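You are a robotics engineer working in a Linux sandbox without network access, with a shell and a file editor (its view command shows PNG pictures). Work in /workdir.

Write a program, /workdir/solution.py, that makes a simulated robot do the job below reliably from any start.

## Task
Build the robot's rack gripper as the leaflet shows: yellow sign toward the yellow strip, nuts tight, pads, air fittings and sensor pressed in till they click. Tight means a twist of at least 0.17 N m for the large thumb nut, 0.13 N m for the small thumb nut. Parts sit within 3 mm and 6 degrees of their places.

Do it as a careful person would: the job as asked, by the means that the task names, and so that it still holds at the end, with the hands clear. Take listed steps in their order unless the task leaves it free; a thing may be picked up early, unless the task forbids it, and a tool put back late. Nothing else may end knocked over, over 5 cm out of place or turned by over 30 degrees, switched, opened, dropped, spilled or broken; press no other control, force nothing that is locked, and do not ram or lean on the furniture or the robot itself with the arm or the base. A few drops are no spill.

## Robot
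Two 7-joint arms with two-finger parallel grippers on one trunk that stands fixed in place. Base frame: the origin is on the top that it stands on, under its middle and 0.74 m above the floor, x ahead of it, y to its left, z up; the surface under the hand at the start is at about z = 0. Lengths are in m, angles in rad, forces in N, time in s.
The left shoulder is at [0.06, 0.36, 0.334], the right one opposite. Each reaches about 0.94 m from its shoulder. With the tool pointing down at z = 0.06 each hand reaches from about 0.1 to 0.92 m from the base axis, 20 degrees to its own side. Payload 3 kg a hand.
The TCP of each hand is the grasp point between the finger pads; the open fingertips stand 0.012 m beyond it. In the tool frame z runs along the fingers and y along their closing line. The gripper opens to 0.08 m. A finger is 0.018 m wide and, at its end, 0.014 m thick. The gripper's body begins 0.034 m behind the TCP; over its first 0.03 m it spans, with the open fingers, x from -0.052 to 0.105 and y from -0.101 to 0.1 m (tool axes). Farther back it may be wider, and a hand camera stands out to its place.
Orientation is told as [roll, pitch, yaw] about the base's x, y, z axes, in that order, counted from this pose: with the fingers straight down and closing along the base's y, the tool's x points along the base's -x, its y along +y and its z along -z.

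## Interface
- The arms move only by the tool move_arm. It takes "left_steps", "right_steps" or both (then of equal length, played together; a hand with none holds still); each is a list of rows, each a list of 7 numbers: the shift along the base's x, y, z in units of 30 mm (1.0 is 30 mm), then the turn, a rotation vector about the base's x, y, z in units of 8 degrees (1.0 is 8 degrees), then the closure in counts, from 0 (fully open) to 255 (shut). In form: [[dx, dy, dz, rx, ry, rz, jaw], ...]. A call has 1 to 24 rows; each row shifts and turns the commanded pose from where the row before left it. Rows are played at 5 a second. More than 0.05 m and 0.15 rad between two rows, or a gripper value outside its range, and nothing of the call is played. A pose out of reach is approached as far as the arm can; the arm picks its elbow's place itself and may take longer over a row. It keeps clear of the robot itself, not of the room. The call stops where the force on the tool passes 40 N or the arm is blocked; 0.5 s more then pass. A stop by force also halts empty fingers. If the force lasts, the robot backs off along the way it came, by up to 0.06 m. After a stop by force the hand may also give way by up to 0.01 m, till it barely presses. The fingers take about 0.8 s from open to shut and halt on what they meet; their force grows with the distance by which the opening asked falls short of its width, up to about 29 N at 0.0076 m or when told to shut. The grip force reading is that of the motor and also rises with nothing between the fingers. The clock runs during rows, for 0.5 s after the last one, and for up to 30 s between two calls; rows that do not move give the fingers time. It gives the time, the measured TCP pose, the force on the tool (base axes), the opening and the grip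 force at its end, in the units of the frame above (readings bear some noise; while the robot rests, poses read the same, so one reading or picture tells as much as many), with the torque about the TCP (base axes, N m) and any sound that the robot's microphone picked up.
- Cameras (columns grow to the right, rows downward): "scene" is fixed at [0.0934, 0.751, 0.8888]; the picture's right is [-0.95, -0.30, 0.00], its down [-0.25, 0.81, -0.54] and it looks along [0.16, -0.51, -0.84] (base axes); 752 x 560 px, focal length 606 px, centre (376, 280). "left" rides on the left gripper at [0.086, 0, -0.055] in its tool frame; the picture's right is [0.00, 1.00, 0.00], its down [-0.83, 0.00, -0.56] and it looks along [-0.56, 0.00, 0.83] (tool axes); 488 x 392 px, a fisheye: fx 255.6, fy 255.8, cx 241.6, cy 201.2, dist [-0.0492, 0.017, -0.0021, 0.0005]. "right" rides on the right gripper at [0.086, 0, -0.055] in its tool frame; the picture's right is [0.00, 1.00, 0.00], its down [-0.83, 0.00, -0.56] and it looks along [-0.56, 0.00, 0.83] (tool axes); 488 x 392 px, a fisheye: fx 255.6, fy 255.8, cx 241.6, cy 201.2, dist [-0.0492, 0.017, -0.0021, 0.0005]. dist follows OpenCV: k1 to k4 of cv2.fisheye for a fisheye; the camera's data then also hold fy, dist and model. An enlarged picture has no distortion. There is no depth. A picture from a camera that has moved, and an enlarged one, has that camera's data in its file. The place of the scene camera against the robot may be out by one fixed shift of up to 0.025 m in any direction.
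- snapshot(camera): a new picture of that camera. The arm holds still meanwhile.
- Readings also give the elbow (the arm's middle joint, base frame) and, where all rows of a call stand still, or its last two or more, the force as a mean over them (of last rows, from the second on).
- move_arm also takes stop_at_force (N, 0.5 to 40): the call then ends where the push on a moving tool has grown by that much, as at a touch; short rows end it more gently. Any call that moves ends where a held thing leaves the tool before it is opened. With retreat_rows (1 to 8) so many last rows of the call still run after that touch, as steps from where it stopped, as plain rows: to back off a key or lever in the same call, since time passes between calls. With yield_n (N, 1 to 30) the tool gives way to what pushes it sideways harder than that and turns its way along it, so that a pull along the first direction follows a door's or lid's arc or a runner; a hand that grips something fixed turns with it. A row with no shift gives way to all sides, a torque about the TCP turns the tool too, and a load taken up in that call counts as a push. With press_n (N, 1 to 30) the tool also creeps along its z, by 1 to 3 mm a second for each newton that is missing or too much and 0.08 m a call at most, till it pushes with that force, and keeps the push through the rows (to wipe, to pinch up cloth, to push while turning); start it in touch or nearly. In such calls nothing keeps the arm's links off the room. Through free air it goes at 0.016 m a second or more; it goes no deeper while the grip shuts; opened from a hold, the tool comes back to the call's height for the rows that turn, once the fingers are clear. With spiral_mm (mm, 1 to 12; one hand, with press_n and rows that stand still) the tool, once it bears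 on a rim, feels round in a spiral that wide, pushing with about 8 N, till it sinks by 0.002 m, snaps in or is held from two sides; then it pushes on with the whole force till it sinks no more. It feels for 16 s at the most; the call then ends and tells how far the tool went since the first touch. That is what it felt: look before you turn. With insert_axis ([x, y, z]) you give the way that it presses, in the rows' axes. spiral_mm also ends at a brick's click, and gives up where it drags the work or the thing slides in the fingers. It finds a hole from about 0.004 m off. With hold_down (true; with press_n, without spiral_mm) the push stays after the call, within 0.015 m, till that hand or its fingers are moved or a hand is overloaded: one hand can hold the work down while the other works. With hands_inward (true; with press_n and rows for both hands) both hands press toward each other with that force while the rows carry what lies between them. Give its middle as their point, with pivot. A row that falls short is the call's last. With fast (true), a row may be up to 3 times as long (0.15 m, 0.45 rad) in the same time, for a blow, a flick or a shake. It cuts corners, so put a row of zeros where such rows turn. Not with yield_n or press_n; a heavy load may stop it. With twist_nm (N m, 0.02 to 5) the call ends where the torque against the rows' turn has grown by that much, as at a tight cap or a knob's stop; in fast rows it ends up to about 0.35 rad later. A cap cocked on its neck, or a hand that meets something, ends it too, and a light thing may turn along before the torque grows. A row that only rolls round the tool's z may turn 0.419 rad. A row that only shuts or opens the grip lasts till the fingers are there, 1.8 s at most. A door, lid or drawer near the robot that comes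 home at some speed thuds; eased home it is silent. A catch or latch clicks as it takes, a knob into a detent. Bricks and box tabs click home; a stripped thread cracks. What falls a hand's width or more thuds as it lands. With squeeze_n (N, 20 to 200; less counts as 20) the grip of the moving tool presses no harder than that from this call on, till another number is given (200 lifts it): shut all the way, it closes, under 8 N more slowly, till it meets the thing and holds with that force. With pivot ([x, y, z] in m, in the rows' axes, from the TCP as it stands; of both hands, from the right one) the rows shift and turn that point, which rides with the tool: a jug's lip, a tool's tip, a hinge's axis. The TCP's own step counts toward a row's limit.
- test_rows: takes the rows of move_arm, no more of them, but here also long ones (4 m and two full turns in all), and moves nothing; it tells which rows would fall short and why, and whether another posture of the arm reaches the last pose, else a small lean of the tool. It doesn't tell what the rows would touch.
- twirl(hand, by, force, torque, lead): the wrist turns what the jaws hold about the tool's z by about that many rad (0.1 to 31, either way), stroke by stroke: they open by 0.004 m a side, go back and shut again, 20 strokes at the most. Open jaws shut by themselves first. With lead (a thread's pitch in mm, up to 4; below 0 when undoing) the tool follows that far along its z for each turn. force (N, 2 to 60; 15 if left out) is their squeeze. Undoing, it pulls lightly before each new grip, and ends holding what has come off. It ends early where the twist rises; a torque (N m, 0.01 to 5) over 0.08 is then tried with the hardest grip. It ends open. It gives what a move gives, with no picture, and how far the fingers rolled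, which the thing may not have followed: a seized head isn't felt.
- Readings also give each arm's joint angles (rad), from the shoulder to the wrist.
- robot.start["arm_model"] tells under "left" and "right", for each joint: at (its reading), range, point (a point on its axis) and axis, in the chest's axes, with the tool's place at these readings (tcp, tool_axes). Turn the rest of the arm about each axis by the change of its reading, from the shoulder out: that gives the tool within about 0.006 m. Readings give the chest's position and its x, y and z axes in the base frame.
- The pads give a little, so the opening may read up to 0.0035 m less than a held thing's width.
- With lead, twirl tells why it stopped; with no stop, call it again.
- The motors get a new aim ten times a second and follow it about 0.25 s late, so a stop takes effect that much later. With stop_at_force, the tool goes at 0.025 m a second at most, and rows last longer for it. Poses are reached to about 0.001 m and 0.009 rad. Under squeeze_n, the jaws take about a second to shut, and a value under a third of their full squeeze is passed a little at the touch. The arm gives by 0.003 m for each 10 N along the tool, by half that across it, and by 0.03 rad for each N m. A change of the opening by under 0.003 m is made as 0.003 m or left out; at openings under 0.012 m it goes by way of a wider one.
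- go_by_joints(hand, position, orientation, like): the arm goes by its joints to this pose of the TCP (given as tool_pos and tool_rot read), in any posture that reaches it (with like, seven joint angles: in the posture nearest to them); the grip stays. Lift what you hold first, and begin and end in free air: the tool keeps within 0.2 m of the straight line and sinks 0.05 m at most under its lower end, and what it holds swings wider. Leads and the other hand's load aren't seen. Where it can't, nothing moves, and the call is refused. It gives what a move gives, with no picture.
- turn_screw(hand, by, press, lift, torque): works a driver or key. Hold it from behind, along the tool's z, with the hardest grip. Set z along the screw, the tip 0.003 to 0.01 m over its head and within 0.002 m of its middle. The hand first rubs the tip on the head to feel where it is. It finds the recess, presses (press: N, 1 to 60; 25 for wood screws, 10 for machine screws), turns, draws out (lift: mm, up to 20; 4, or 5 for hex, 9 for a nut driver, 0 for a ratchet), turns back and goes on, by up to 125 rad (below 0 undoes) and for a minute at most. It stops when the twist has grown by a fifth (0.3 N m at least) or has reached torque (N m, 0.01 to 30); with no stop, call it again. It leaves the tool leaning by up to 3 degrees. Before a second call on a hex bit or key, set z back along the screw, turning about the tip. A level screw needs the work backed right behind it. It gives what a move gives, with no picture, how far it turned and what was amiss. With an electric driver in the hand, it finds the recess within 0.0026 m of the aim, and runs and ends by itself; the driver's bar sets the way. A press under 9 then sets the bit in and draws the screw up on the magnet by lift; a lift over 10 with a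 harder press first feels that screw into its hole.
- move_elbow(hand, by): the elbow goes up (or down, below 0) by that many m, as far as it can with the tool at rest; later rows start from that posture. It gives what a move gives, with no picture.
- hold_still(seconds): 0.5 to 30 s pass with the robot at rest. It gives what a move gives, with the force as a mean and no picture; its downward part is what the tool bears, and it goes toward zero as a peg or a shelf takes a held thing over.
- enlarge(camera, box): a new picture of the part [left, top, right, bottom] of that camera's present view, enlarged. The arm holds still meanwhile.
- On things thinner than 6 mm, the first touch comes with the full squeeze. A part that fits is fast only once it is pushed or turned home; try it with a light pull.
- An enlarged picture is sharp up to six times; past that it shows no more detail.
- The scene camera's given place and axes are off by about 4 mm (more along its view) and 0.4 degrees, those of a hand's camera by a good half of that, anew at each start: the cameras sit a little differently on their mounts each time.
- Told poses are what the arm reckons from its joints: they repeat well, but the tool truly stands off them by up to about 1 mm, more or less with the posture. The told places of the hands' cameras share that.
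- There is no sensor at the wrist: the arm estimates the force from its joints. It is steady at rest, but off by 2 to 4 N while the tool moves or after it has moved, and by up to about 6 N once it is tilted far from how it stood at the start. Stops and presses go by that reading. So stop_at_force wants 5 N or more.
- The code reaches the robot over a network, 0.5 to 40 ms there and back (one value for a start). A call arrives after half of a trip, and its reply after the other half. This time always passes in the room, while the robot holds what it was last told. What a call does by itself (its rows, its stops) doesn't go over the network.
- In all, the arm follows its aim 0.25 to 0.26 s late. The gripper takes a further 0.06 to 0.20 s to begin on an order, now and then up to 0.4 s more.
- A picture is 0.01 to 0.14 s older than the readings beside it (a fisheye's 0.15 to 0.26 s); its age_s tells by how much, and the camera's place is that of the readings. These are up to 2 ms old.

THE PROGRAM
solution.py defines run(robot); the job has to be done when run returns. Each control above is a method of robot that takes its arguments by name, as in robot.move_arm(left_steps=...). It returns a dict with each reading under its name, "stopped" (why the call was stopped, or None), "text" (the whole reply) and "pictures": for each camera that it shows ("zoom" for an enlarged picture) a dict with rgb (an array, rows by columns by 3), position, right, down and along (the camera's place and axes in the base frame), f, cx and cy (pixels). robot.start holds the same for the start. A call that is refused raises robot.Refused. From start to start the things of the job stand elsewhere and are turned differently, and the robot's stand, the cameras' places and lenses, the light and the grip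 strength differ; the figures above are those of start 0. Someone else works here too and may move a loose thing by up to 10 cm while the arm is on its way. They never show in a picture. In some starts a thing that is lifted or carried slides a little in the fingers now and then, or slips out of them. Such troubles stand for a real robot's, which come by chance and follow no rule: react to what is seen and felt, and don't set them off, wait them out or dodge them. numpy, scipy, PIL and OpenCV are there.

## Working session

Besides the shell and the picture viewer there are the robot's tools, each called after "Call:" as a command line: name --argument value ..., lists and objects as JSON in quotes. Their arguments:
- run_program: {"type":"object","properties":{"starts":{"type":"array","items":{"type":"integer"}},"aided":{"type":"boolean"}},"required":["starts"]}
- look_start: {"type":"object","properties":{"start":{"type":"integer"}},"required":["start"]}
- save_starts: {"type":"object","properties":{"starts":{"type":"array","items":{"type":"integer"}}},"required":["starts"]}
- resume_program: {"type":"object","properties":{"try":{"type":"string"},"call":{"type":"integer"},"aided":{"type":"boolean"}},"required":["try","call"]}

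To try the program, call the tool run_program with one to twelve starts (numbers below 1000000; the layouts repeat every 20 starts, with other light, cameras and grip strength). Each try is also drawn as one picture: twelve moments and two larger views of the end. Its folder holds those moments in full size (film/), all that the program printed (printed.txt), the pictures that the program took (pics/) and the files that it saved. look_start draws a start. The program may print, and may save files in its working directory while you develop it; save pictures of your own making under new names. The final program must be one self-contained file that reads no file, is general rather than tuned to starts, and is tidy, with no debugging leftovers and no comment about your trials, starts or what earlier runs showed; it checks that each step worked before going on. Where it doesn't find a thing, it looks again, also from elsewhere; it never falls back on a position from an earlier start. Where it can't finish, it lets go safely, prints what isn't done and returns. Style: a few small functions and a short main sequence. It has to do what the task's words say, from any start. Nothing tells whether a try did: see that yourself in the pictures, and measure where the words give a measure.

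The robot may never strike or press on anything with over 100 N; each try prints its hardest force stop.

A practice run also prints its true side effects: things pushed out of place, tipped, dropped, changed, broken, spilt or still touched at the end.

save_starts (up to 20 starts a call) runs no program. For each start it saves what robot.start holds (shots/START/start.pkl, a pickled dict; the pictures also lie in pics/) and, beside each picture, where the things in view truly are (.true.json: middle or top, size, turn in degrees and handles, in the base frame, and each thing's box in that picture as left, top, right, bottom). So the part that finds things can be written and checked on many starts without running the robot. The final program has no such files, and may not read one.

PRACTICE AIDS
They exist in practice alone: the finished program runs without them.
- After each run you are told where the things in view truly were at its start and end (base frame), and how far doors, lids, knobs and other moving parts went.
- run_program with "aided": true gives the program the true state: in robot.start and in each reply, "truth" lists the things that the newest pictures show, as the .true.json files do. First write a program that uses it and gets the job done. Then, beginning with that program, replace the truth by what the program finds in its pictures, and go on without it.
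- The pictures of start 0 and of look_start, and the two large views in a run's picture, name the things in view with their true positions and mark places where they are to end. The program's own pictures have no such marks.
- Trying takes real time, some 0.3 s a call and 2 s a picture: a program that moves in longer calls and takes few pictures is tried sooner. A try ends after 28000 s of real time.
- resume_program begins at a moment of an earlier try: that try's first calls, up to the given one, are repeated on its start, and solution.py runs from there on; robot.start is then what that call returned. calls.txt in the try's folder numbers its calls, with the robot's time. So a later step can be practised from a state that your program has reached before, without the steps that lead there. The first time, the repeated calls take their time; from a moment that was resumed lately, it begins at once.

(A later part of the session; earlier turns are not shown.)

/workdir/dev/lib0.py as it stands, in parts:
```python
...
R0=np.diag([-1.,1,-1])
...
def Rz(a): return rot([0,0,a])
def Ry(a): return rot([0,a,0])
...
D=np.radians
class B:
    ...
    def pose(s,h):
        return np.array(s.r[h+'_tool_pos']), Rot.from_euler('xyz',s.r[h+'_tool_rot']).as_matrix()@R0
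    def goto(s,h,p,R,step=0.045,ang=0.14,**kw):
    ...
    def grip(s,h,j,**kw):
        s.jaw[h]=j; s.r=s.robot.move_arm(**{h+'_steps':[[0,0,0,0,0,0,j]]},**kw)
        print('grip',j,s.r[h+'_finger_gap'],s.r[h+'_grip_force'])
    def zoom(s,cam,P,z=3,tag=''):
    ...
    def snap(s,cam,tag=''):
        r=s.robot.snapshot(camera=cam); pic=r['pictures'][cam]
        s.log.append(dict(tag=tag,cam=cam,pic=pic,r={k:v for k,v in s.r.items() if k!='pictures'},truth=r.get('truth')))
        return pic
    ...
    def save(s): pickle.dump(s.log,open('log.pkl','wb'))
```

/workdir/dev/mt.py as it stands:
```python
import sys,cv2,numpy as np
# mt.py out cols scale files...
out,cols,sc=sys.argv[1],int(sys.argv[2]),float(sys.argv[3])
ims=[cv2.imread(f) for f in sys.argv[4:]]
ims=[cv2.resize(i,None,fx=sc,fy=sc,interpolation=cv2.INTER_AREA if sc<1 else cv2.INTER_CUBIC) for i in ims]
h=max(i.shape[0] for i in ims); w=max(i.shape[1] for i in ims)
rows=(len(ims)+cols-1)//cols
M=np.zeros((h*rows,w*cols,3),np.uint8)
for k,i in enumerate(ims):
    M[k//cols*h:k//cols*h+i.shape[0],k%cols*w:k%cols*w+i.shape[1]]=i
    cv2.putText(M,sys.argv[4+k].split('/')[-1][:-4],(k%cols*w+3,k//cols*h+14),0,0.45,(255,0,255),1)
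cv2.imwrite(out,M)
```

View /workdir/dev/a.png

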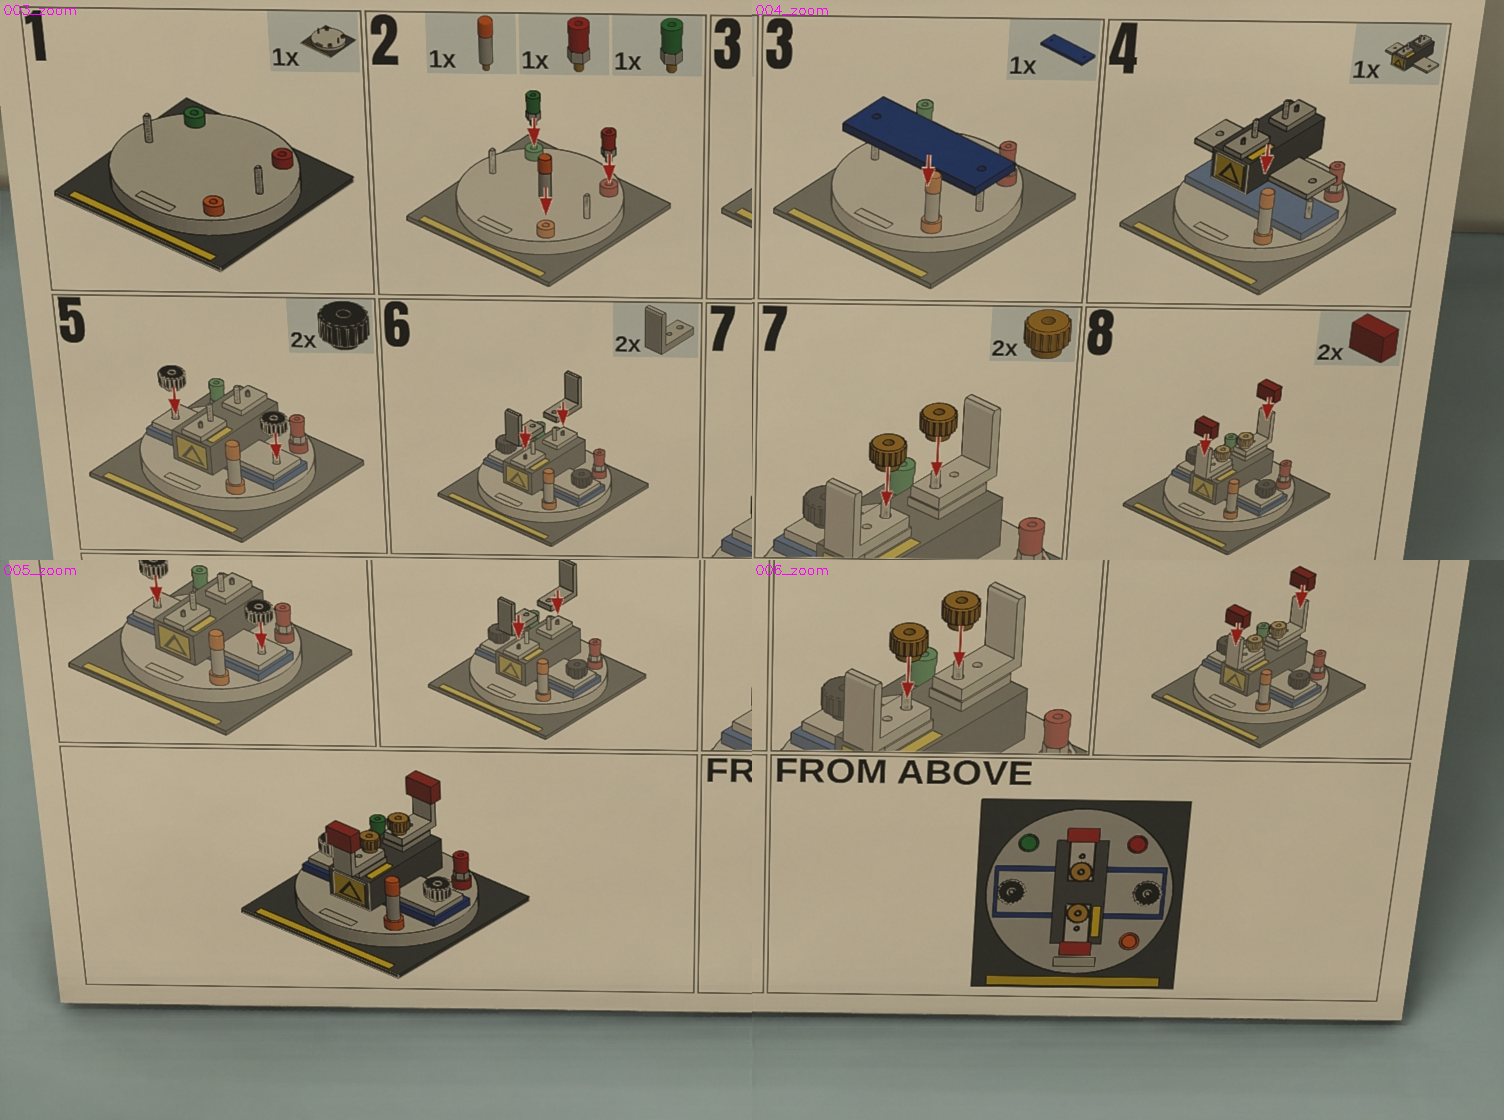

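View /workdir/dev/b.png

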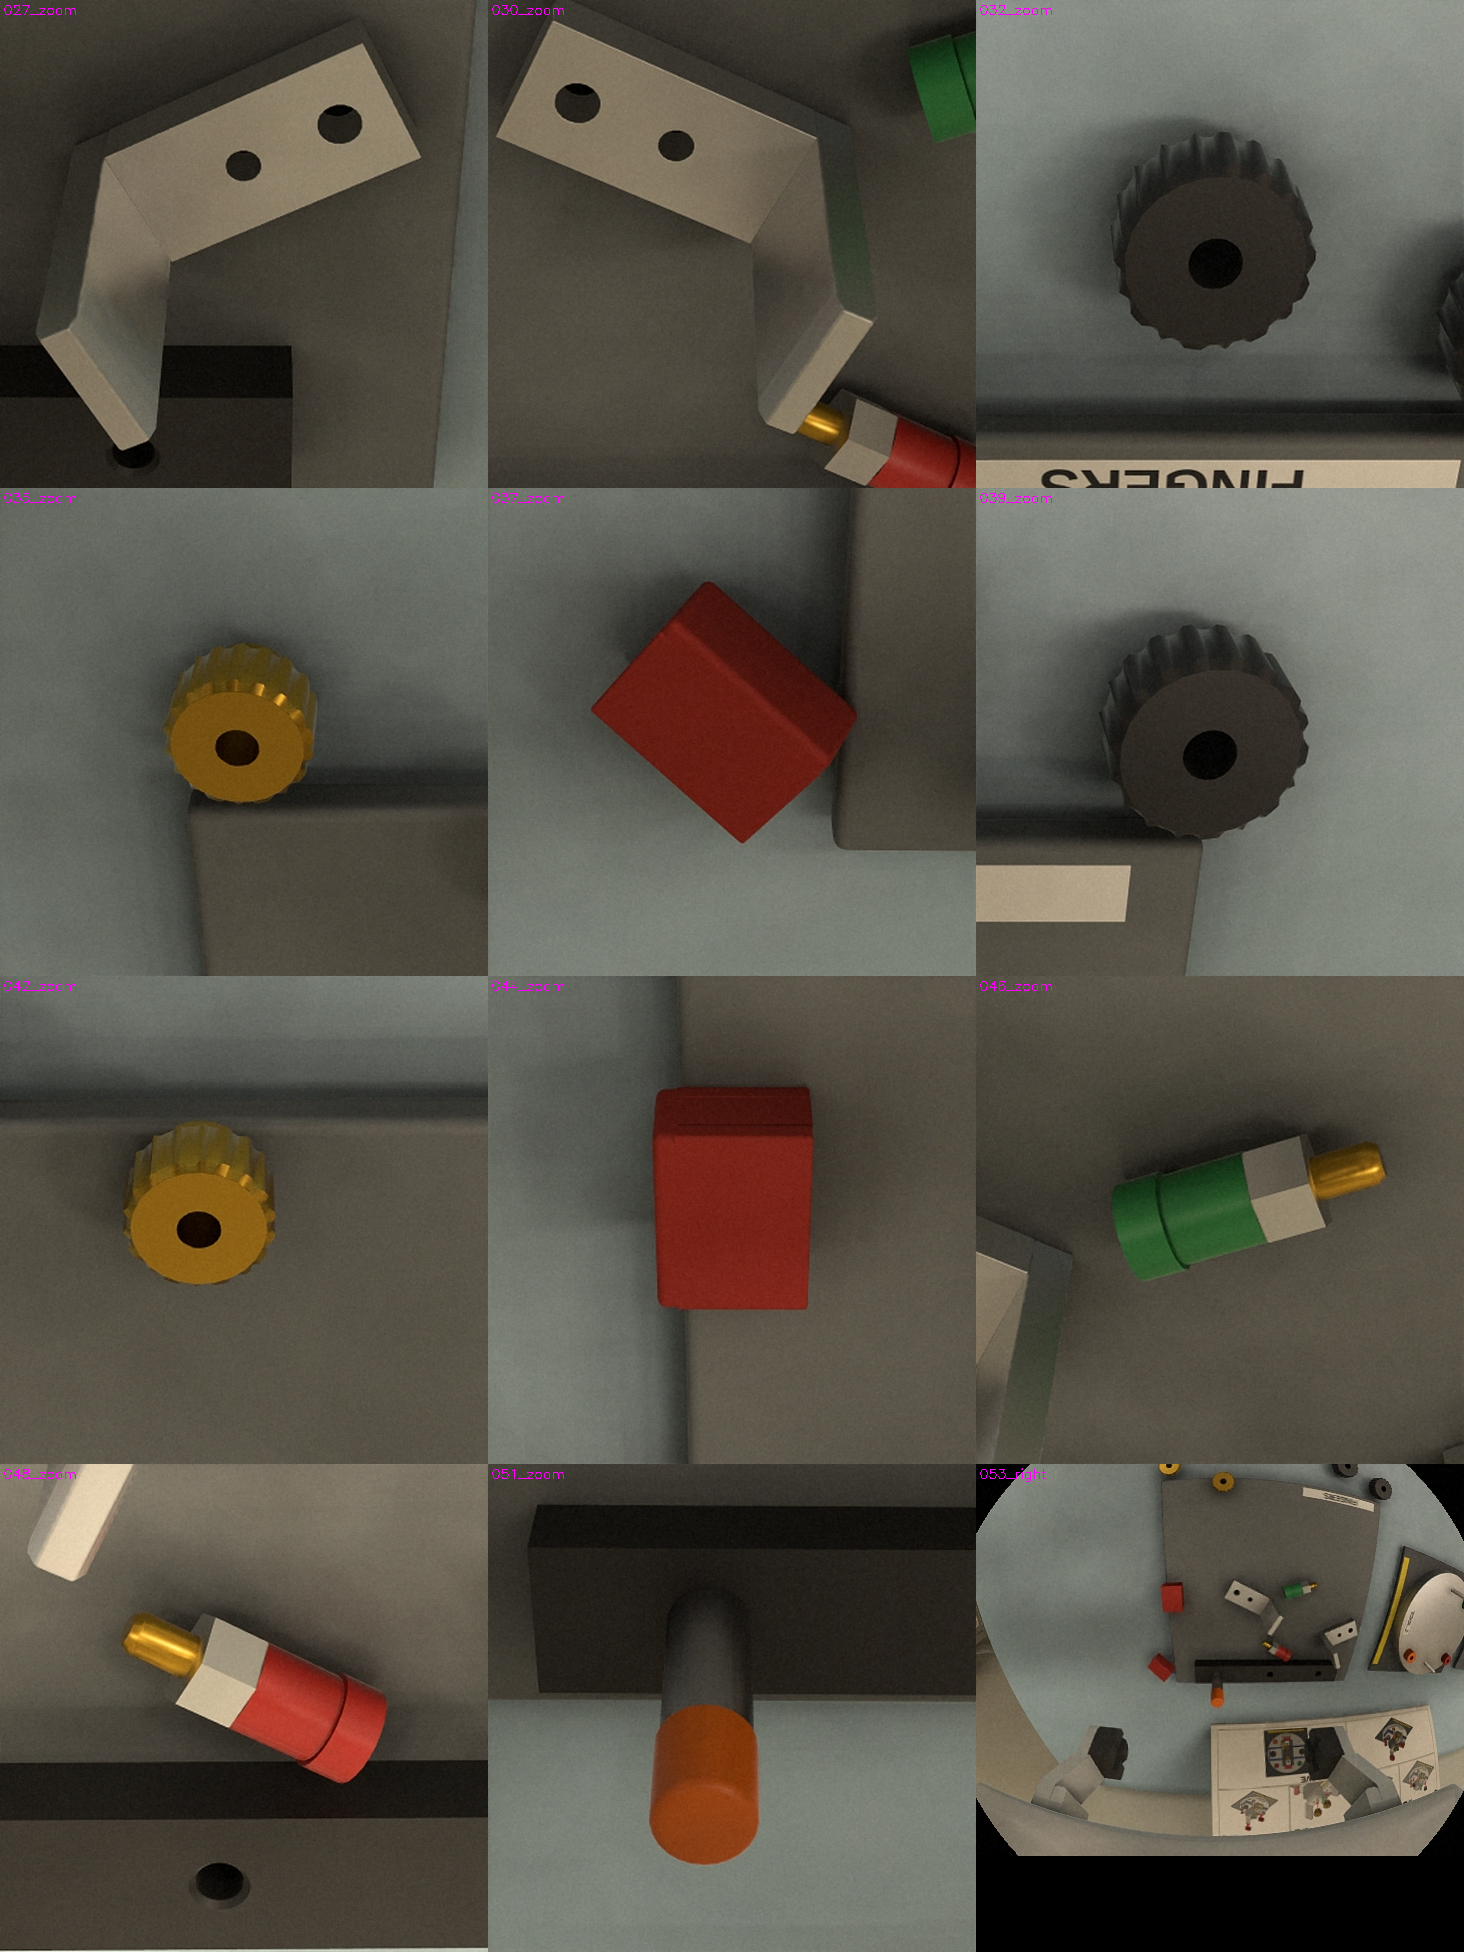

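View /workdir/dev/c.png

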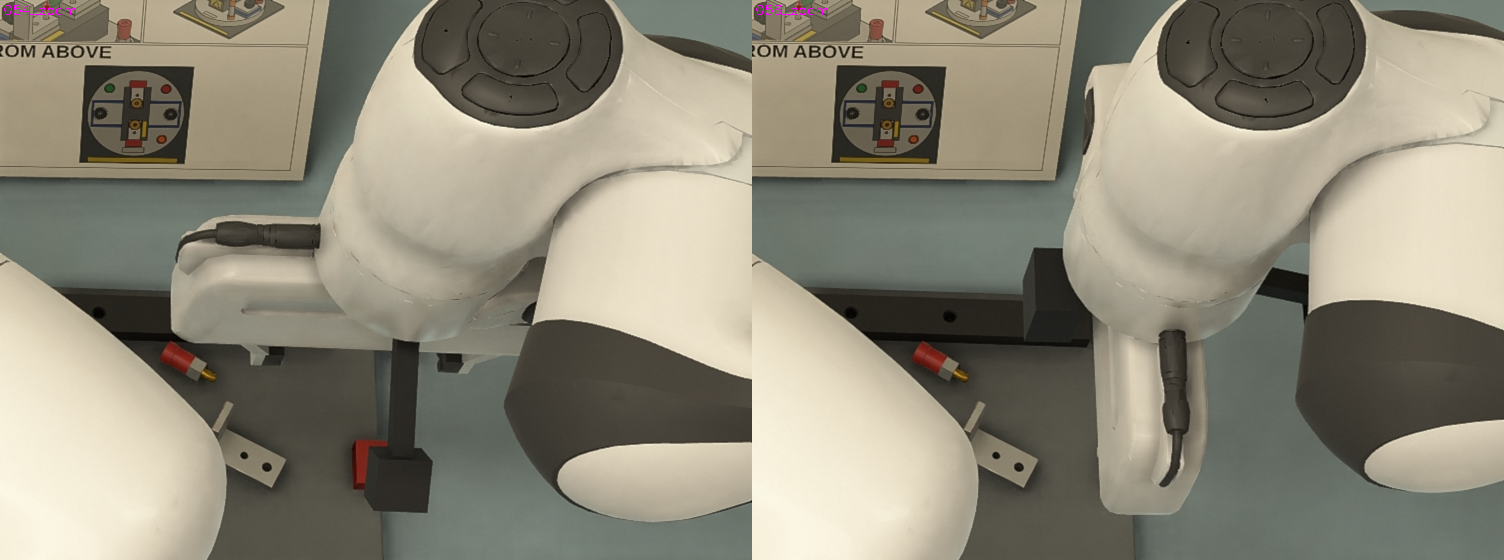

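```bash
cd /workdir/runs/004_start12; python3 ../../dev/mt.py ../../dev/a.png 3 1 $(ls pics/*zoom.png | head -7) pics/005_left.png; head -30 printed.txt
```

```text
goto left [0.4  0.3  0.27] err [ 0.   0.9 -0.4] [ 0.    -0.005  0.002] [-0.7, -0.6, 0.6] 1.8
goto right [ 0.4  -0.3   0.27] err [ 0.1 -0.2 -0.2] [ 0.     0.    -0.002] [1.4, -0.7, 0.4] 4.0
goto left [0.3201 0.202  0.1685] err [-0.6  0.3  0.1] [ 0.004 -0.002  0.004] [-0.9, 0.8, 0.7] 5.3
{'position': array([0.2333, 0.2017, 0.2235]), 'right': array([-0.0031,  1.    ,  0.001 ]), 'down': array([0.8255, 0.0019, 0.5643]), 'along': array([ 0.5643,  0.0026, -0.8255]), 'f': 493.9, 'cx': 246.7, 'cy': 243.4, 'age_s': 0.232}
goto left [0.3605 0.1539 0.1685] err [ 0.1 -0.5  0.4] [-0.0002 -0.001  -0.0053] [-0.9, 0.3, 1.8] 8.0
{'position': array([0.3449, 0.0688, 0.2238]), 'right': array([-0.9841,  0.1776, -0.0038]), 'down': array([0.1448, 0.8148, 0.5615]), 'along': array([ 0.1028,  0.552 , -0.8276]), 'f': 494.4, 'cx': 242.2, 'cy': 243.6, 'age_s': 0.242}
goto left [0.3605 0.2501 0.1685] err [ 0.4 -0.3  0.2] [0.0027 0.0076 0.0003] [0.4, -0.5, -0.7] 12.5
{'position': array([0.346 , 0.3336, 0.2237]), 'right': array([ 0.9847,  0.1739, -0.006 ]), 'down': array([ 0.1472, -0.8149,  0.5607]), 'along': array([ 0.0926, -0.5531, -0.828 ]), 'f': 494.4, 'cx': 242.0, 'cy': 243.6, 'age_s': 0.246}
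goto left [0.35 0.4  0.22] err [0.2 0.  0. ] [-0.002 -0.002  0.002] [-0.1, -0.4, 1.2] 15.1
goto left [0.2328 0.465  0.1898] err [21.5 -9.8  5.4] [ 0.002  -0.0225 -0.0013] [0.6, -0.9, 0.0] 17.6
goto left [0.252  0.4421 0.1898] err [2.2 3.7 1.9] [ 0.0008 -0.0024 -0.3439] [-1.6, 0.3, 1.3] 19.8
goto left [0.252  0.4879 0.1898] err [  2.7 -15.4   2.2] [-0.0044  0.0031  0.9491] [-1.3, 0.1, 0.7] 22.7
goto left [0.399  0.426  0.1535] err [ 0.3 -0.4 -0.3] [-0.      0.0035  0.002 ] [-0.8, 0.6, 0.6] 24.0
goto left [0.4  0.4  0.27] err [-0.6  0.1  0. ] [-0.002 -0.004  0.002] [0.5, 0.4, -0.3] 25.1
goto right [0.3676 0.038  0.1454] err [0.7 1.1 0.8] [-0.002  0.     0.   ] [0.8, -1.1, -1.1] 27.6
goto right [ 0.3306 -0.068   0.1454] err [ 0.  -1.5 -0.5] [ 0.005 -0.002 -0.001] [1.4, 0.8, -1.8] 28.8
goto right [0.1816 0.023  0.1194] err [ 37.3 -22.4   6.7] [ 0.     0.    -0.002] [0.9, -0.4, -1.1] 32.8
goto right [ 0.1966 -0.141   0.1184] err [ 3.2 24.7  1.8] [ 0.003 -0.    -0.002] [0.3, 1.4, -1.0] 34.1
goto right [ 0.4156 -0.165   0.1224] err [-0.4 -0.8 -0.9] [-0.006 -0.002  0.004] [1.7, 0.0, -0.6] 36.4
goto right [0.1946 0.067  0.1194] err [ 37.2 -39.2   0.3] [ 0.    -0.002  0.   ] [0.3, 0.4, 1.7] 39.1
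goto right [ 0.2166 -0.094   0.1294] err [-0.3 -0.1 -0.3] [ 0.007 -0.003  0.002] [0.7, 2.3, -0.9] 40.2
goto right [ 0.3276 -0.143   0.1284] err [ 0.8 -0.4  0.2] [-0.002  0.007 -0.005] [0.6, 0.7, -1.2] 41.7
goto right [ 0.3176 -0.017   0.1284] err [-1.   0.9 -0.2] [-0.007 -0.     0.003] [0.3, 0.6, 0.3] 42.8
goto right [ 0.3876 -0.036   0.1284] err [-0.6  0.3 -0.3] [ 0.007 -0.    -0.003] [0.5, 0.6, -0.5] 44.5
goto right [ 0.4176 -0.1     0.1534] err [0.6 0.4 0.2] [ 0.    -0.002  0.007] [0.0, 0.4, -0.3] 45.4
goto right [ 0.35 -0.1   0.2 ] err [ 0.8 -0.5  0.1] [-0.    -0.007 -0.007] [0.9, 1.2, -1.1] 46.4
goto right [ 0.35 -0.1   0.2 ] err [-1.  -0.4 -0.1] [-0.011  -0.002   0.0052] [1.0, 0.0, -0.5] 49.3
```

View /workdir/dev/a.png

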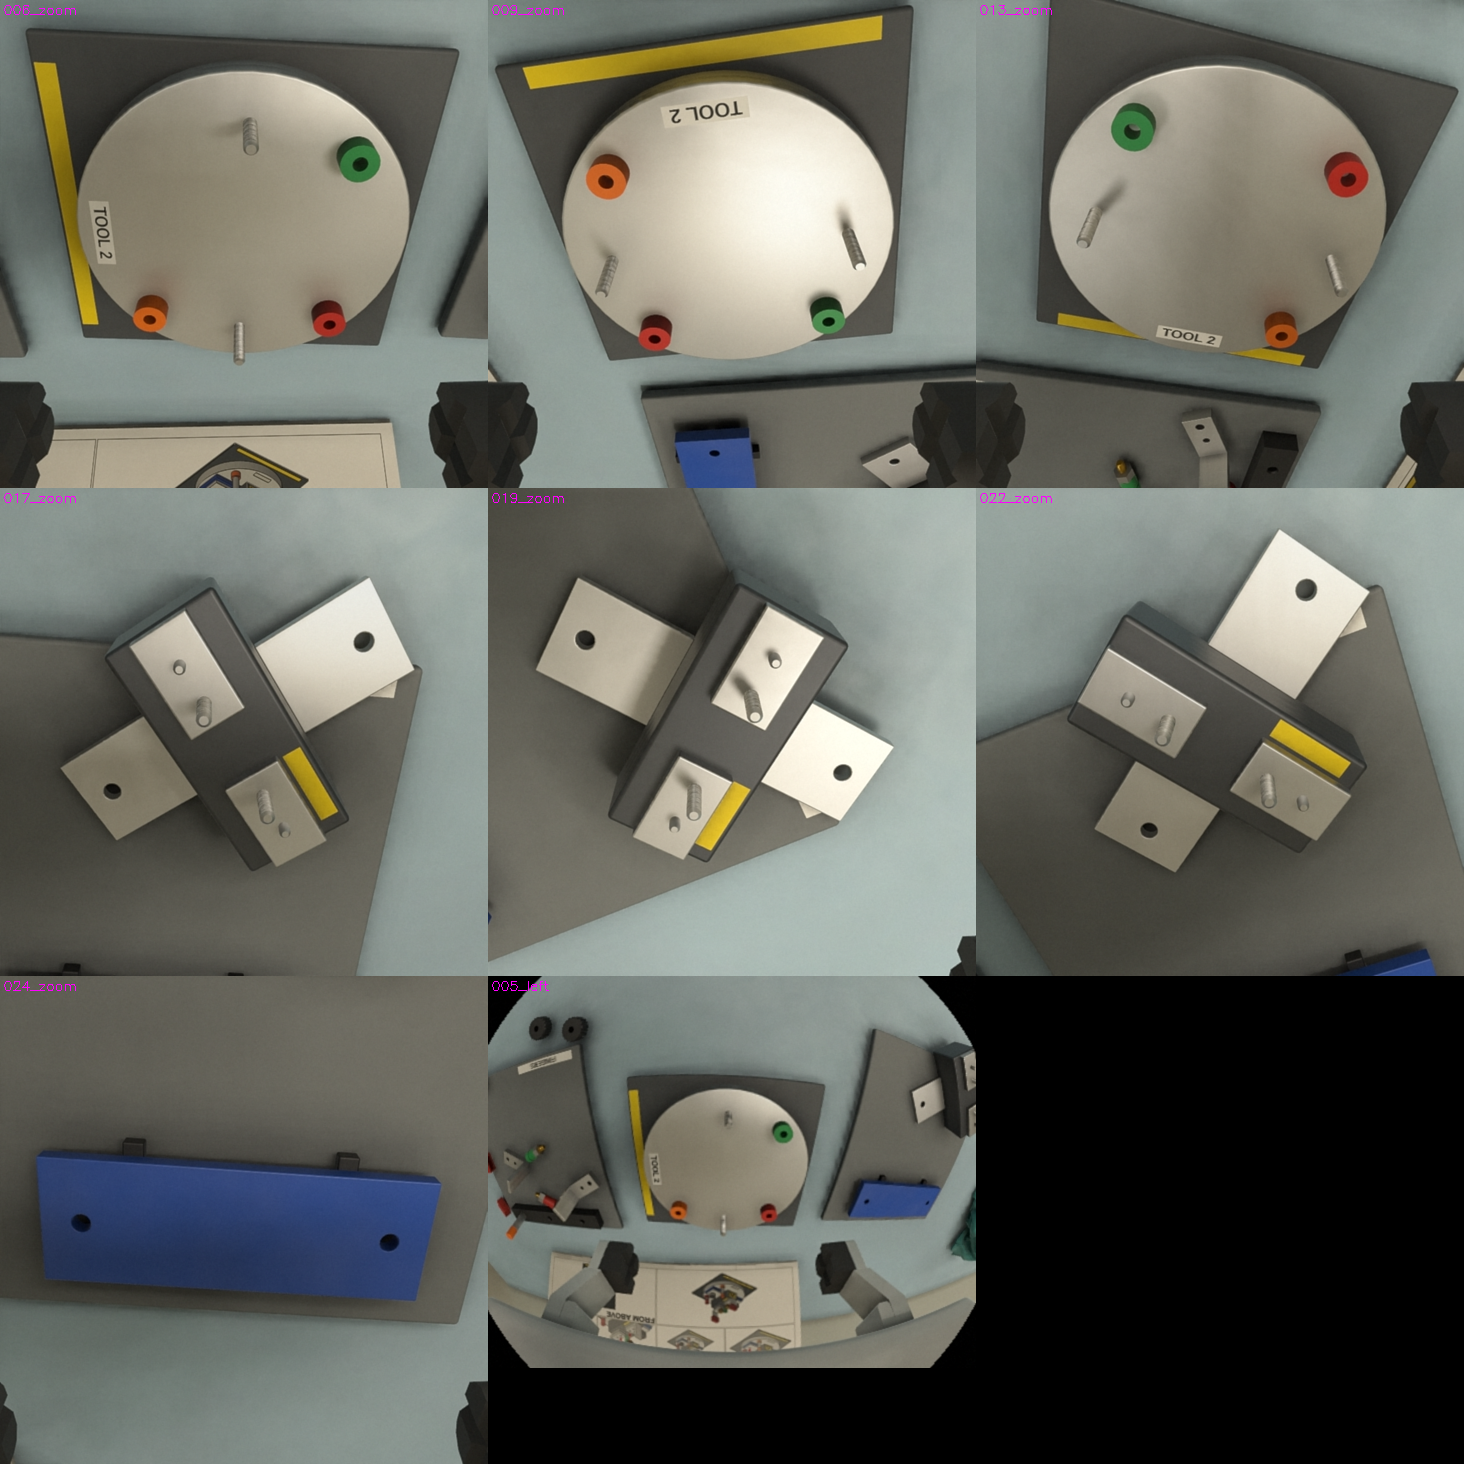

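```bash
cd /workdir; cat dev/lib0.py > solution.py; cat >> solution.py <<'E'
def eul(R): return [float(v) for v in Rot.from_matrix(R@R0.T).as_euler('xyz')]
def run(robot):
    b=B(robot)
    b.goto('left',[0.40,0.3,0.3],R0)
    b.goto('right',[0.40,-0.3,0.3],R0)
    # fine positioning
    rng=np.random.default_rng(0)
    for k in range(3):
        P=np.array([0.36,0.2,0.12])+rng.uniform(-.02,.02,3)
        for i in range(4): b.goto('left',P,R0)
    print('small steps')
    for d in [0.0002]*6+[-0.0002]*6:
        b.r=robot.move_arm(left_steps=[[d/0.03,0,0,0,0,0,0]]); print(d,b.r['left_tool_pos'],b.r['left_tool_rot'],b.r['left_force'])
    for i in range(2):
        b.r=robot.move_arm(left_steps=[[0,0,0,0,0,0,0]]*3); print(0,b.r['left_tool_pos'],b.r['left_tool_rot'],b.r['left_force'])
    r=robot.test_rows(left_steps=[[-3,0,0,0,0,0,0],[-3,0,0,0,0,0,0],[0,5,0,0,0,0,0],[5,0,0,0,0,20,0]]); print(r)
    r=robot.test_rows(left_steps=[[1,0,0,0,0,0,0]]); print(r)
    b.goto('left',[0.36,0.2,0.25],R0)
    # right camera looks level toward +y at the left hand
    def cam_at(h,C,along,down):
        along=np.array(along,float); down=np.array(down,float)
        M=np.array([np.cross(down,along),down,along]).T@np.array([[0,1,0],[-.827,0,-.562],[-.562,0,.827]])
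        M=Rot.from_matrix(M).as_matrix()
        return np.array(C)-M@[0.086,0,-0.055],M
    p,R=cam_at('right',[0.36,-0.2,0.28],[0,1,0],[0,0,1])
    try:
        b.r=robot.go_by_joints(hand='right',position=[float(v) for v in p],orientation=eul(R)); print(b.r['text'])
    except robot.Refused as e: print('refused',e)
    print(p,eul(R))
    b.snap('right','side')
    b.zoom('right',[0.36,0.2,0.32],2.2,'side'); b.zoom('right',[0.36,0.2,0.27],6,'side')
    b.goto('left',[0.36,0.2,0.25],Rz(D(-90))@R0)
    b.zoom('right',[0.36,0.2,0.32],2.2,'back'); b.zoom('right',[0.36,0.2,0.27],5,'back')
    b.goto('left',[0.36,0.2,0.25],Rz(D(90))@R0)
    b.zoom('right',[0.36,0.2,0.32],2.2,'front')
    b.grip('left',255); print(b.r['text'])
    b.zoom('right',[0.36,0.2,0.26],6,'front')
    p,_=b.pose('left')
    b.zoom('left',p,6,'tips')
    for j in (200,128,64,0):
        b.grip('left',j)
    b.zoom('left',p,2.3,'tips')
    b.goto('left',[0.36,0.1,0.3],Rz(D(180))@Ry(D(-30))@R0)
    b.snap('left','post')
    b.save()
E
```

```text
(no output)
```

Call:
run_program --starts '[12]'

```text
start 12: the program ran to its end; ended at 45 s after 50 calls; force stops 0; side effects: none; picture: runs/005_start12/film.png
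truly, at the start (base frame, m): tool plate middle [0.369, 0.202, 0.026], turned -3.0 degrees; adapter plate middle [0.414, 0.426, 0.022], turned -95.0 degrees; gripper body middle [0.256, 0.465, 0.041], turned 122.0 degrees; gripper finger middle [0.394, 0.038, 0.035], turned -153.0 degrees; gripper finger middle [0.357, -0.068, 0.035], turned -27.0 degrees; large thumb nut middle [0.208, 0.023, 0.009], turned 175.0 degrees; small thumb nut middle [0.223, -0.141, 0.008], turned -158.0 degrees; finger pad middle [0.442, -0.165, 0.012], turned -128.0 degrees; large thumb nut middle [0.221, 0.067, 0.009], turned -127.0 degrees; small thumb nut middle [0.243, -0.094, 0.019], turned 162.0 degrees; finger pad middle [0.354, -0.143, 0.018], turned 0.0 degrees; green air fitting middle [0.344, -0.017, 0.018], turned -70.0 degrees; red air fitting middle [0.414, -0.036, 0.018], turned 60.0 degrees; rack sensor middle [0.444, -0.1, 0.043], turned -90.0 degrees; gripper leaflet middle [0.641, 0.103, 0.133], turned -89.0 degrees; gripper body board middle [0.344, 0.432, 0.009], turned -95.0 degrees
truly, at the end (base frame, m): tool plate middle [0.369, 0.202, 0.026], turned -3.0 degrees; adapter plate middle [0.414, 0.426, 0.022], turned -95.0 degrees; gripper body middle [0.256, 0.465, 0.041], turned 122.0 degrees; gripper finger middle [0.394, 0.038, 0.035], turned -153.0 degrees; gripper finger middle [0.357, -0.068, 0.035], turned -27.0 degrees; large thumb nut middle [0.208, 0.023, 0.009], turned 175.0 degrees; small thumb nut middle [0.223, -0.141, 0.008], turned -158.0 degrees; finger pad middle [0.442, -0.165, 0.012], turned -128.0 degrees; large thumb nut middle [0.221, 0.067, 0.009], turned -127.0 degrees; small thumb nut middle [0.243, -0.094, 0.019], turned 162.0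 degrees; finger pad middle [0.354, -0.143, 0.018], turned 0.0 degrees; green air fitting middle [0.344, -0.017, 0.018], turned -70.0 degrees; red air fitting middle [0.414, -0.036, 0.018], turned 60.0 degrees; rack sensor middle [0.444, -0.1, 0.043], turned -90.0 degrees; finger parts board middle [0.352, -0.04, 0.012], turned -90.0 degrees; gripper leaflet middle [0.641, 0.103, 0.133], turned -89.0 degrees
d 0.0 rad; another posture of the arm reaches the last pose)', 'left hand would fall short': 'row 2, 3, 4 (row 2: joint 4 at its end (1 is at the shoulder); short by 0.087 m and 0.0 rad; another posture of the arm reaches the last pose)', 'pictures': {}}
{'stopped': None, 'text': 'every row is in reach', 'every row is in reach': '', 'pictures': {}}
goto left [0.36 0.2  0.25] err [ 0.  -0.6  0. ] [ 0.    -0.003  0.002] [-0.3, -0.7, 0.5] 24.8
time_s: 28.4
left_tool_pos: [0.3601, 0.1996, 0.25]
left_tool_rot: [0.0, -0.002, 0.002]
left_force: [-0.1, -0.7, 0.6]
left_wrist_torque: [0.09, 0.05, -0.1]
left_finger_gap: 0.08
left_grip_force: 0.0
left_joint angles: [0.264, -0.553, 0.246, 2.826, 0.168, 0.862, 0.367]
left_elbow: [-0.0399, 0.3662, 0.6452]
right_tool_pos: [0.3607, -0.1057, 0.3201]
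right_tool_rot: [-0.004, -0.972, 1.574]
right_force: [1.3, -1.0, -0.6]
right_wrist_torque: [0.17, 0.08, 0.3]
right_finger_gap: 0.08
right_grip_force: 0.0
right_joint angles: [0.333, -0.593, 0.096, 2.833, 1.318, 0.946, -2.023]
right_elbow: [-0.0448, -0.388, 0.6422]
chest position: [0.0001, 0.0001, 0.3339]
chest axes: [[1.0, 0.0, 0.0], [0.0, 1.0, 0.0], [0.0, 0.0, 1.0]]
[ 0.36       -0.10617235  0.32021656] [-4.440892098500626e-16, -0.9739173960413329, 1.5707963267948968]
goto left [0.36 0.2  0.25] err [ 0.1 -0.3 -0.1] [ 0.004   0.002  -0.0012] [-1.1, 1.7, 0.0] 31.4
goto left [0.36 0.2  0.25] err [0.3 0.1 0.2] [-0.002   0.002  -0.0018] [-0.3, -0.3, -0.3] 36.5
grip 255 0.0 28.8
time_s: 38.1
left_tool_pos: [0.3604, 0.2, 0.2503]
left_tool_rot: [0.002, 0.002, 1.569]
left_force: [-0.1, -0.4, -1.0]
left_mean force: [-0.24, -0.44, -0.87]
left_wrist_torque: [-0.17, -0.11, 0.05]
left_finger_gap: 0.0
left_grip_force: 28.8
left_joint angles: [1.4, -0.848, -0.941, 2.773, -0.747, 1.094, -3.648]
left_elbow: [0.0911, 0.573, 0.58]
right_tool_pos: [0.3607, -0.1058, 0.3202]
right_tool_rot: [-0.002, -0.972, 1.573]
right_force: [1.0, -1.1, -0.6]
right_mean force: [1.09, -0.99, -0.59]
right_wrist_torque: [0.19, 0.08, 0.27]
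right_finger_gap: 0.08
right_grip_force: 0.1
right_joint angles: [0.333, -0.593, 0.096, 2.833, 1.318, 0.946, -2.021]
right_elbow: [-0.0448, -0.388, 0.6422]
left joints allow a turn about the tool's z of: [0.175, -6.283]
chest position: [0.0001, 0.0001, 0.3339]
chest axes: [[1.0, 0.0, 0.0], [0.0, 1.0, 0.0], [0.0, 0.0, 1.0]]
grip 200 0.017 0.0
grip 128 0.04 0.0
grip 64 0.06 0.1
grip 0 0.08 0.1
goto left [0.36 0.1  0.3 ] err [ 0.  -0.1 -0.7] [0.006  0.0034 0.0071] [-1.3, 0.5, 0.1] 45.1
```

```bash
cd /workdir; cd $(ls -d runs/*|tail -1); cat printed.txt; python3 ../../dev/mt.py ../../dev/a.png 3 1 $(ls pics/*.png | grep -v 000_)
```

```text
goto left [0.4 0.3 0.3] err [ 0.1  0.9 -0.3] [ 0.    -0.005  0.002] [-0.9, -0.4, 0.9] 1.8
goto right [ 0.4 -0.3  0.3] err [-0.1 -0.3 -0.3] [ 0.003 -0.005  0.   ] [1.3, -0.7, 0.2] 3.3
goto left [0.3655 0.1908 0.1016] err [-1.  -0.6  1. ] [0.004 0.002 0.004] [-0.3, -0.3, 0.5] 5.0
goto left [0.3655 0.1908 0.1016] err [ 1.  -0.6 -0.5] [ 0.     0.    -0.007] [-0.4, 0.5, 1.0] 5.7
goto left [0.3655 0.1908 0.1016] err [ 0.   0.6 -0.5] [0.    0.    0.004] [-0.5, 0.6, 1.1] 6.4
goto left [0.3655 0.1908 0.1016] err [-0.1 -0.5  0.7] [0.    0.    0.002] [-0.5, -0.5, 0.8] 7.1
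goto left [0.3407 0.2125 0.1365] err [-0.4  0.4 -0.1] [-0.005 -0.006 -0.005] [-1.2, -0.8, 0.9] 8.0
goto left [0.3407 0.2125 0.1365] err [-0.4  0.3 -0.5] [0.003 0.005 0.002] [-0.5, -0.2, 1.7] 8.7
goto left [0.3407 0.2125 0.1365] err [ 0.4 -0.7  0.7] [0.003 0.003 0.002] [-1.1, -0.2, 1.1] 9.4
goto left [0.3407 0.2125 0.1365] err [ 0.6  0.3 -0.3] [-0.007 -0.005  0.002] [-0.5, -1.7, 0.2] 10.1
goto left [0.3643 0.2092 0.1217] err [-0.1 -0.1 -0.7] [ 0.003  0.005 -0.007] [-0.3, -0.5, 0.7] 10.8
goto left [0.3643 0.2092 0.1217] err [-0.6  0.3 -0. ] [ 0.003 -0.004  0.   ] [-1.3, -0.5, 1.5] 11.5
goto left [0.3643 0.2092 0.1217] err [0.4 0.3 1. ] [ 0.003 -0.004  0.   ] [-0.8, 0.5, 1.5] 12.2
goto left [0.3643 0.2092 0.1217] err [-0.3 -0.4 -0.5] [-0.005  0.003  0.   ] [-1.3, -0.6, 0.7] 12.9
small steps
0.0002 [0.3641, 0.2088, 0.1212] [-0.005, 0.003, 0.0] [-1.3, -0.6, 0.7]
0.0002 [0.3641, 0.2088, 0.1212] [-0.005, 0.003, 0.0] [-1.3, -0.6, 0.7]
0.0002 [0.365, 0.2088, 0.1213] [-0.005, 0.003, 0.002] [-1.3, 0.1, 1.2]
0.0002 [0.3649, 0.2088, 0.1213] [-0.005, 0.003, 0.0] [-1.2, 0.1, 1.1]
0.0002 [0.3649, 0.2088, 0.1213] [-0.005, 0.003, 0.0] [-1.3, 0.1, 1.1]
0.0002 [0.3649, 0.2088, 0.1213] [-0.005, 0.003, 0.0] [-1.3, 0.1, 1.1]
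-0.0002 [0.3649, 0.2088, 0.1213] [-0.005, 0.003, 0.0] [-1.3, 0.1, 1.1]
-0.0002 [0.3649, 0.2088, 0.1213] [-0.005, 0.003, 0.0] [-1.3, 0.1, 1.1]
-0.0002 [0.3649, 0.2088, 0.1213] [-0.005, 0.003, 0.0] [-1.3, 0.1, 1.1]
-0.0002 [0.3649, 0.2088, 0.1213] [-0.005, 0.003, 0.0] [-1.3, 0.1, 1.1]
-0.0002 [0.3649, 0.2088, 0.1213] [-0.005, 0.003, 0.0] [-1.3, 0.1, 1.1]
-0.0002 [0.3638, 0.209, 0.121] [-0.005, 0.003, 0.0] [-1.6, 0.1, 1.4]
0 [0.3639, 0.209, 0.121] [-0.005, 0.003, 0.0] [-1.6, 0.1, 1.4]
0 [0.3638, 0.209, 0.121] [-0.005, 0.003, 0.0] [-1.6, 0.1, 1.4]
{'stopped': None, 'text': 'left hand would fall short: row 2, 3, 4 (row 2: joint 4 at its end (1 is at the shoulder); short by 0.087 m and 0.0 rad; another posture of the arm reaches the last pose)', 'left hand would fall short': 'row 2, 3, 4 (row 2: joint 4 at its end (1 is at the shoulder); short by 0.087 m and 0.0 rad; another posture of the arm reaches the last pose)', 'pictures': {}}
{'stopped': None, 'text': 'every row is in reach', 'every row is in reach': '', 'pictures': {}}
goto left [0.36 0.2  0.25] err [ 0.  -0.6  0. ] [ 0.    -0.003  0.002] [-0.3, -0.7, 0.5] 24.8
time_s: 28.4
left_tool_pos: [0.3601, 0.1996, 0.25]
left_tool_rot: [0.0, -0.002, 0.002]
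left_force: [-0.1, -0.7, 0.6]
left_wrist_torque: [0.09, 0.05, -0.1]
left_finger_gap: 0.08
left_grip_force: 0.0
left_joint angles: [0.264, -0.553, 0.246, 2.826, 0.168, 0.862, 0.367]
left_elbow: [-0.0399, 0.3662, 0.6452]
right_tool_pos: [0.3607, -0.1057, 0.3201]
right_tool_rot: [-0.004, -0.972, 1.574]
right_force: [1.3, -1.0, -0.6]
right_wrist_torque: [0.17, 0.08, 0.3]
right_finger_gap: 0.08
right_grip_force: 0.0
right_joint angles: [0.333, -0.593, 0.096, 2.833, 1.318, 0.946, -2.023]
right_elbow: [-0.0448, -0.388, 0.6422]
chest position: [0.0001, 0.0001, 0.3339]
chest axes: [[1.0, 0.0, 0.0], [0.0, 1.0, 0.0], [0.0, 0.0, 1.0]]
[ 0.36       -0.10617235  0.32021656] [-4.440892098500626e-16, -0.9739173960413329, 1.5707963267948968]
goto left [0.36 0.2  0.25] err [ 0.1 -0.3 -0.1] [ 0.004   0.002  -0.0012] [-1.1, 1.7, 0.0] 31.4
goto left [0.36 0.2  0.25] err [0.3 0.1 0.2] [-0.002   0.002  -0.0018] [-0.3, -0.3, -0.3] 36.5
grip 255 0.0 28.8
time_s: 38.1
left_tool_pos: [0.3604, 0.2, 0.2503]
left_tool_rot: [0.002, 0.002, 1.569]
left_force: [-0.1, -0.4, -1.0]
left_mean force: [-0.24, -0.44, -0.87]
left_wrist_torque: [-0.17, -0.11, 0.05]
left_finger_gap: 0.0
left_grip_force: 28.8
left_joint angles: [1.4, -0.848, -0.941, 2.773, -0.747, 1.094, -3.648]
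left_elbow: [0.0911, 0.573, 0.58]
right_tool_pos: [0.3607, -0.1058, 0.3202]
right_tool_rot: [-0.002, -0.972, 1.573]
right_force: [1.0, -1.1, -0.6]
right_mean force: [1.09, -0.99, -0.59]
right_wrist_torque: [0.19, 0.08, 0.27]
right_finger_gap: 0.08
right_grip_force: 0.1
right_joint angles: [0.333, -0.593, 0.096, 2.833, 1.318, 0.946, -2.021]
right_elbow: [-0.0448, -0.388, 0.6422]
left joints allow a turn about the tool's z of: [0.175, -6.283]
chest position: [0.0001, 0.0001, 0.3339]
chest axes: [[1.0, 0.0, 0.0], [0.0, 1.0, 0.0], [0.0, 0.0, 1.0]]
grip 200 0.017 0.0
grip 128 0.04 0.0
grip 64 0.06 0.1
grip 0 0.08 0.1
goto left [0.36 0.1  0.3 ] err [ 0.  -0.1 -0.7] [0.006  0.0034 0.0071] [-1.3, 0.5, 0.1] 45.1
```

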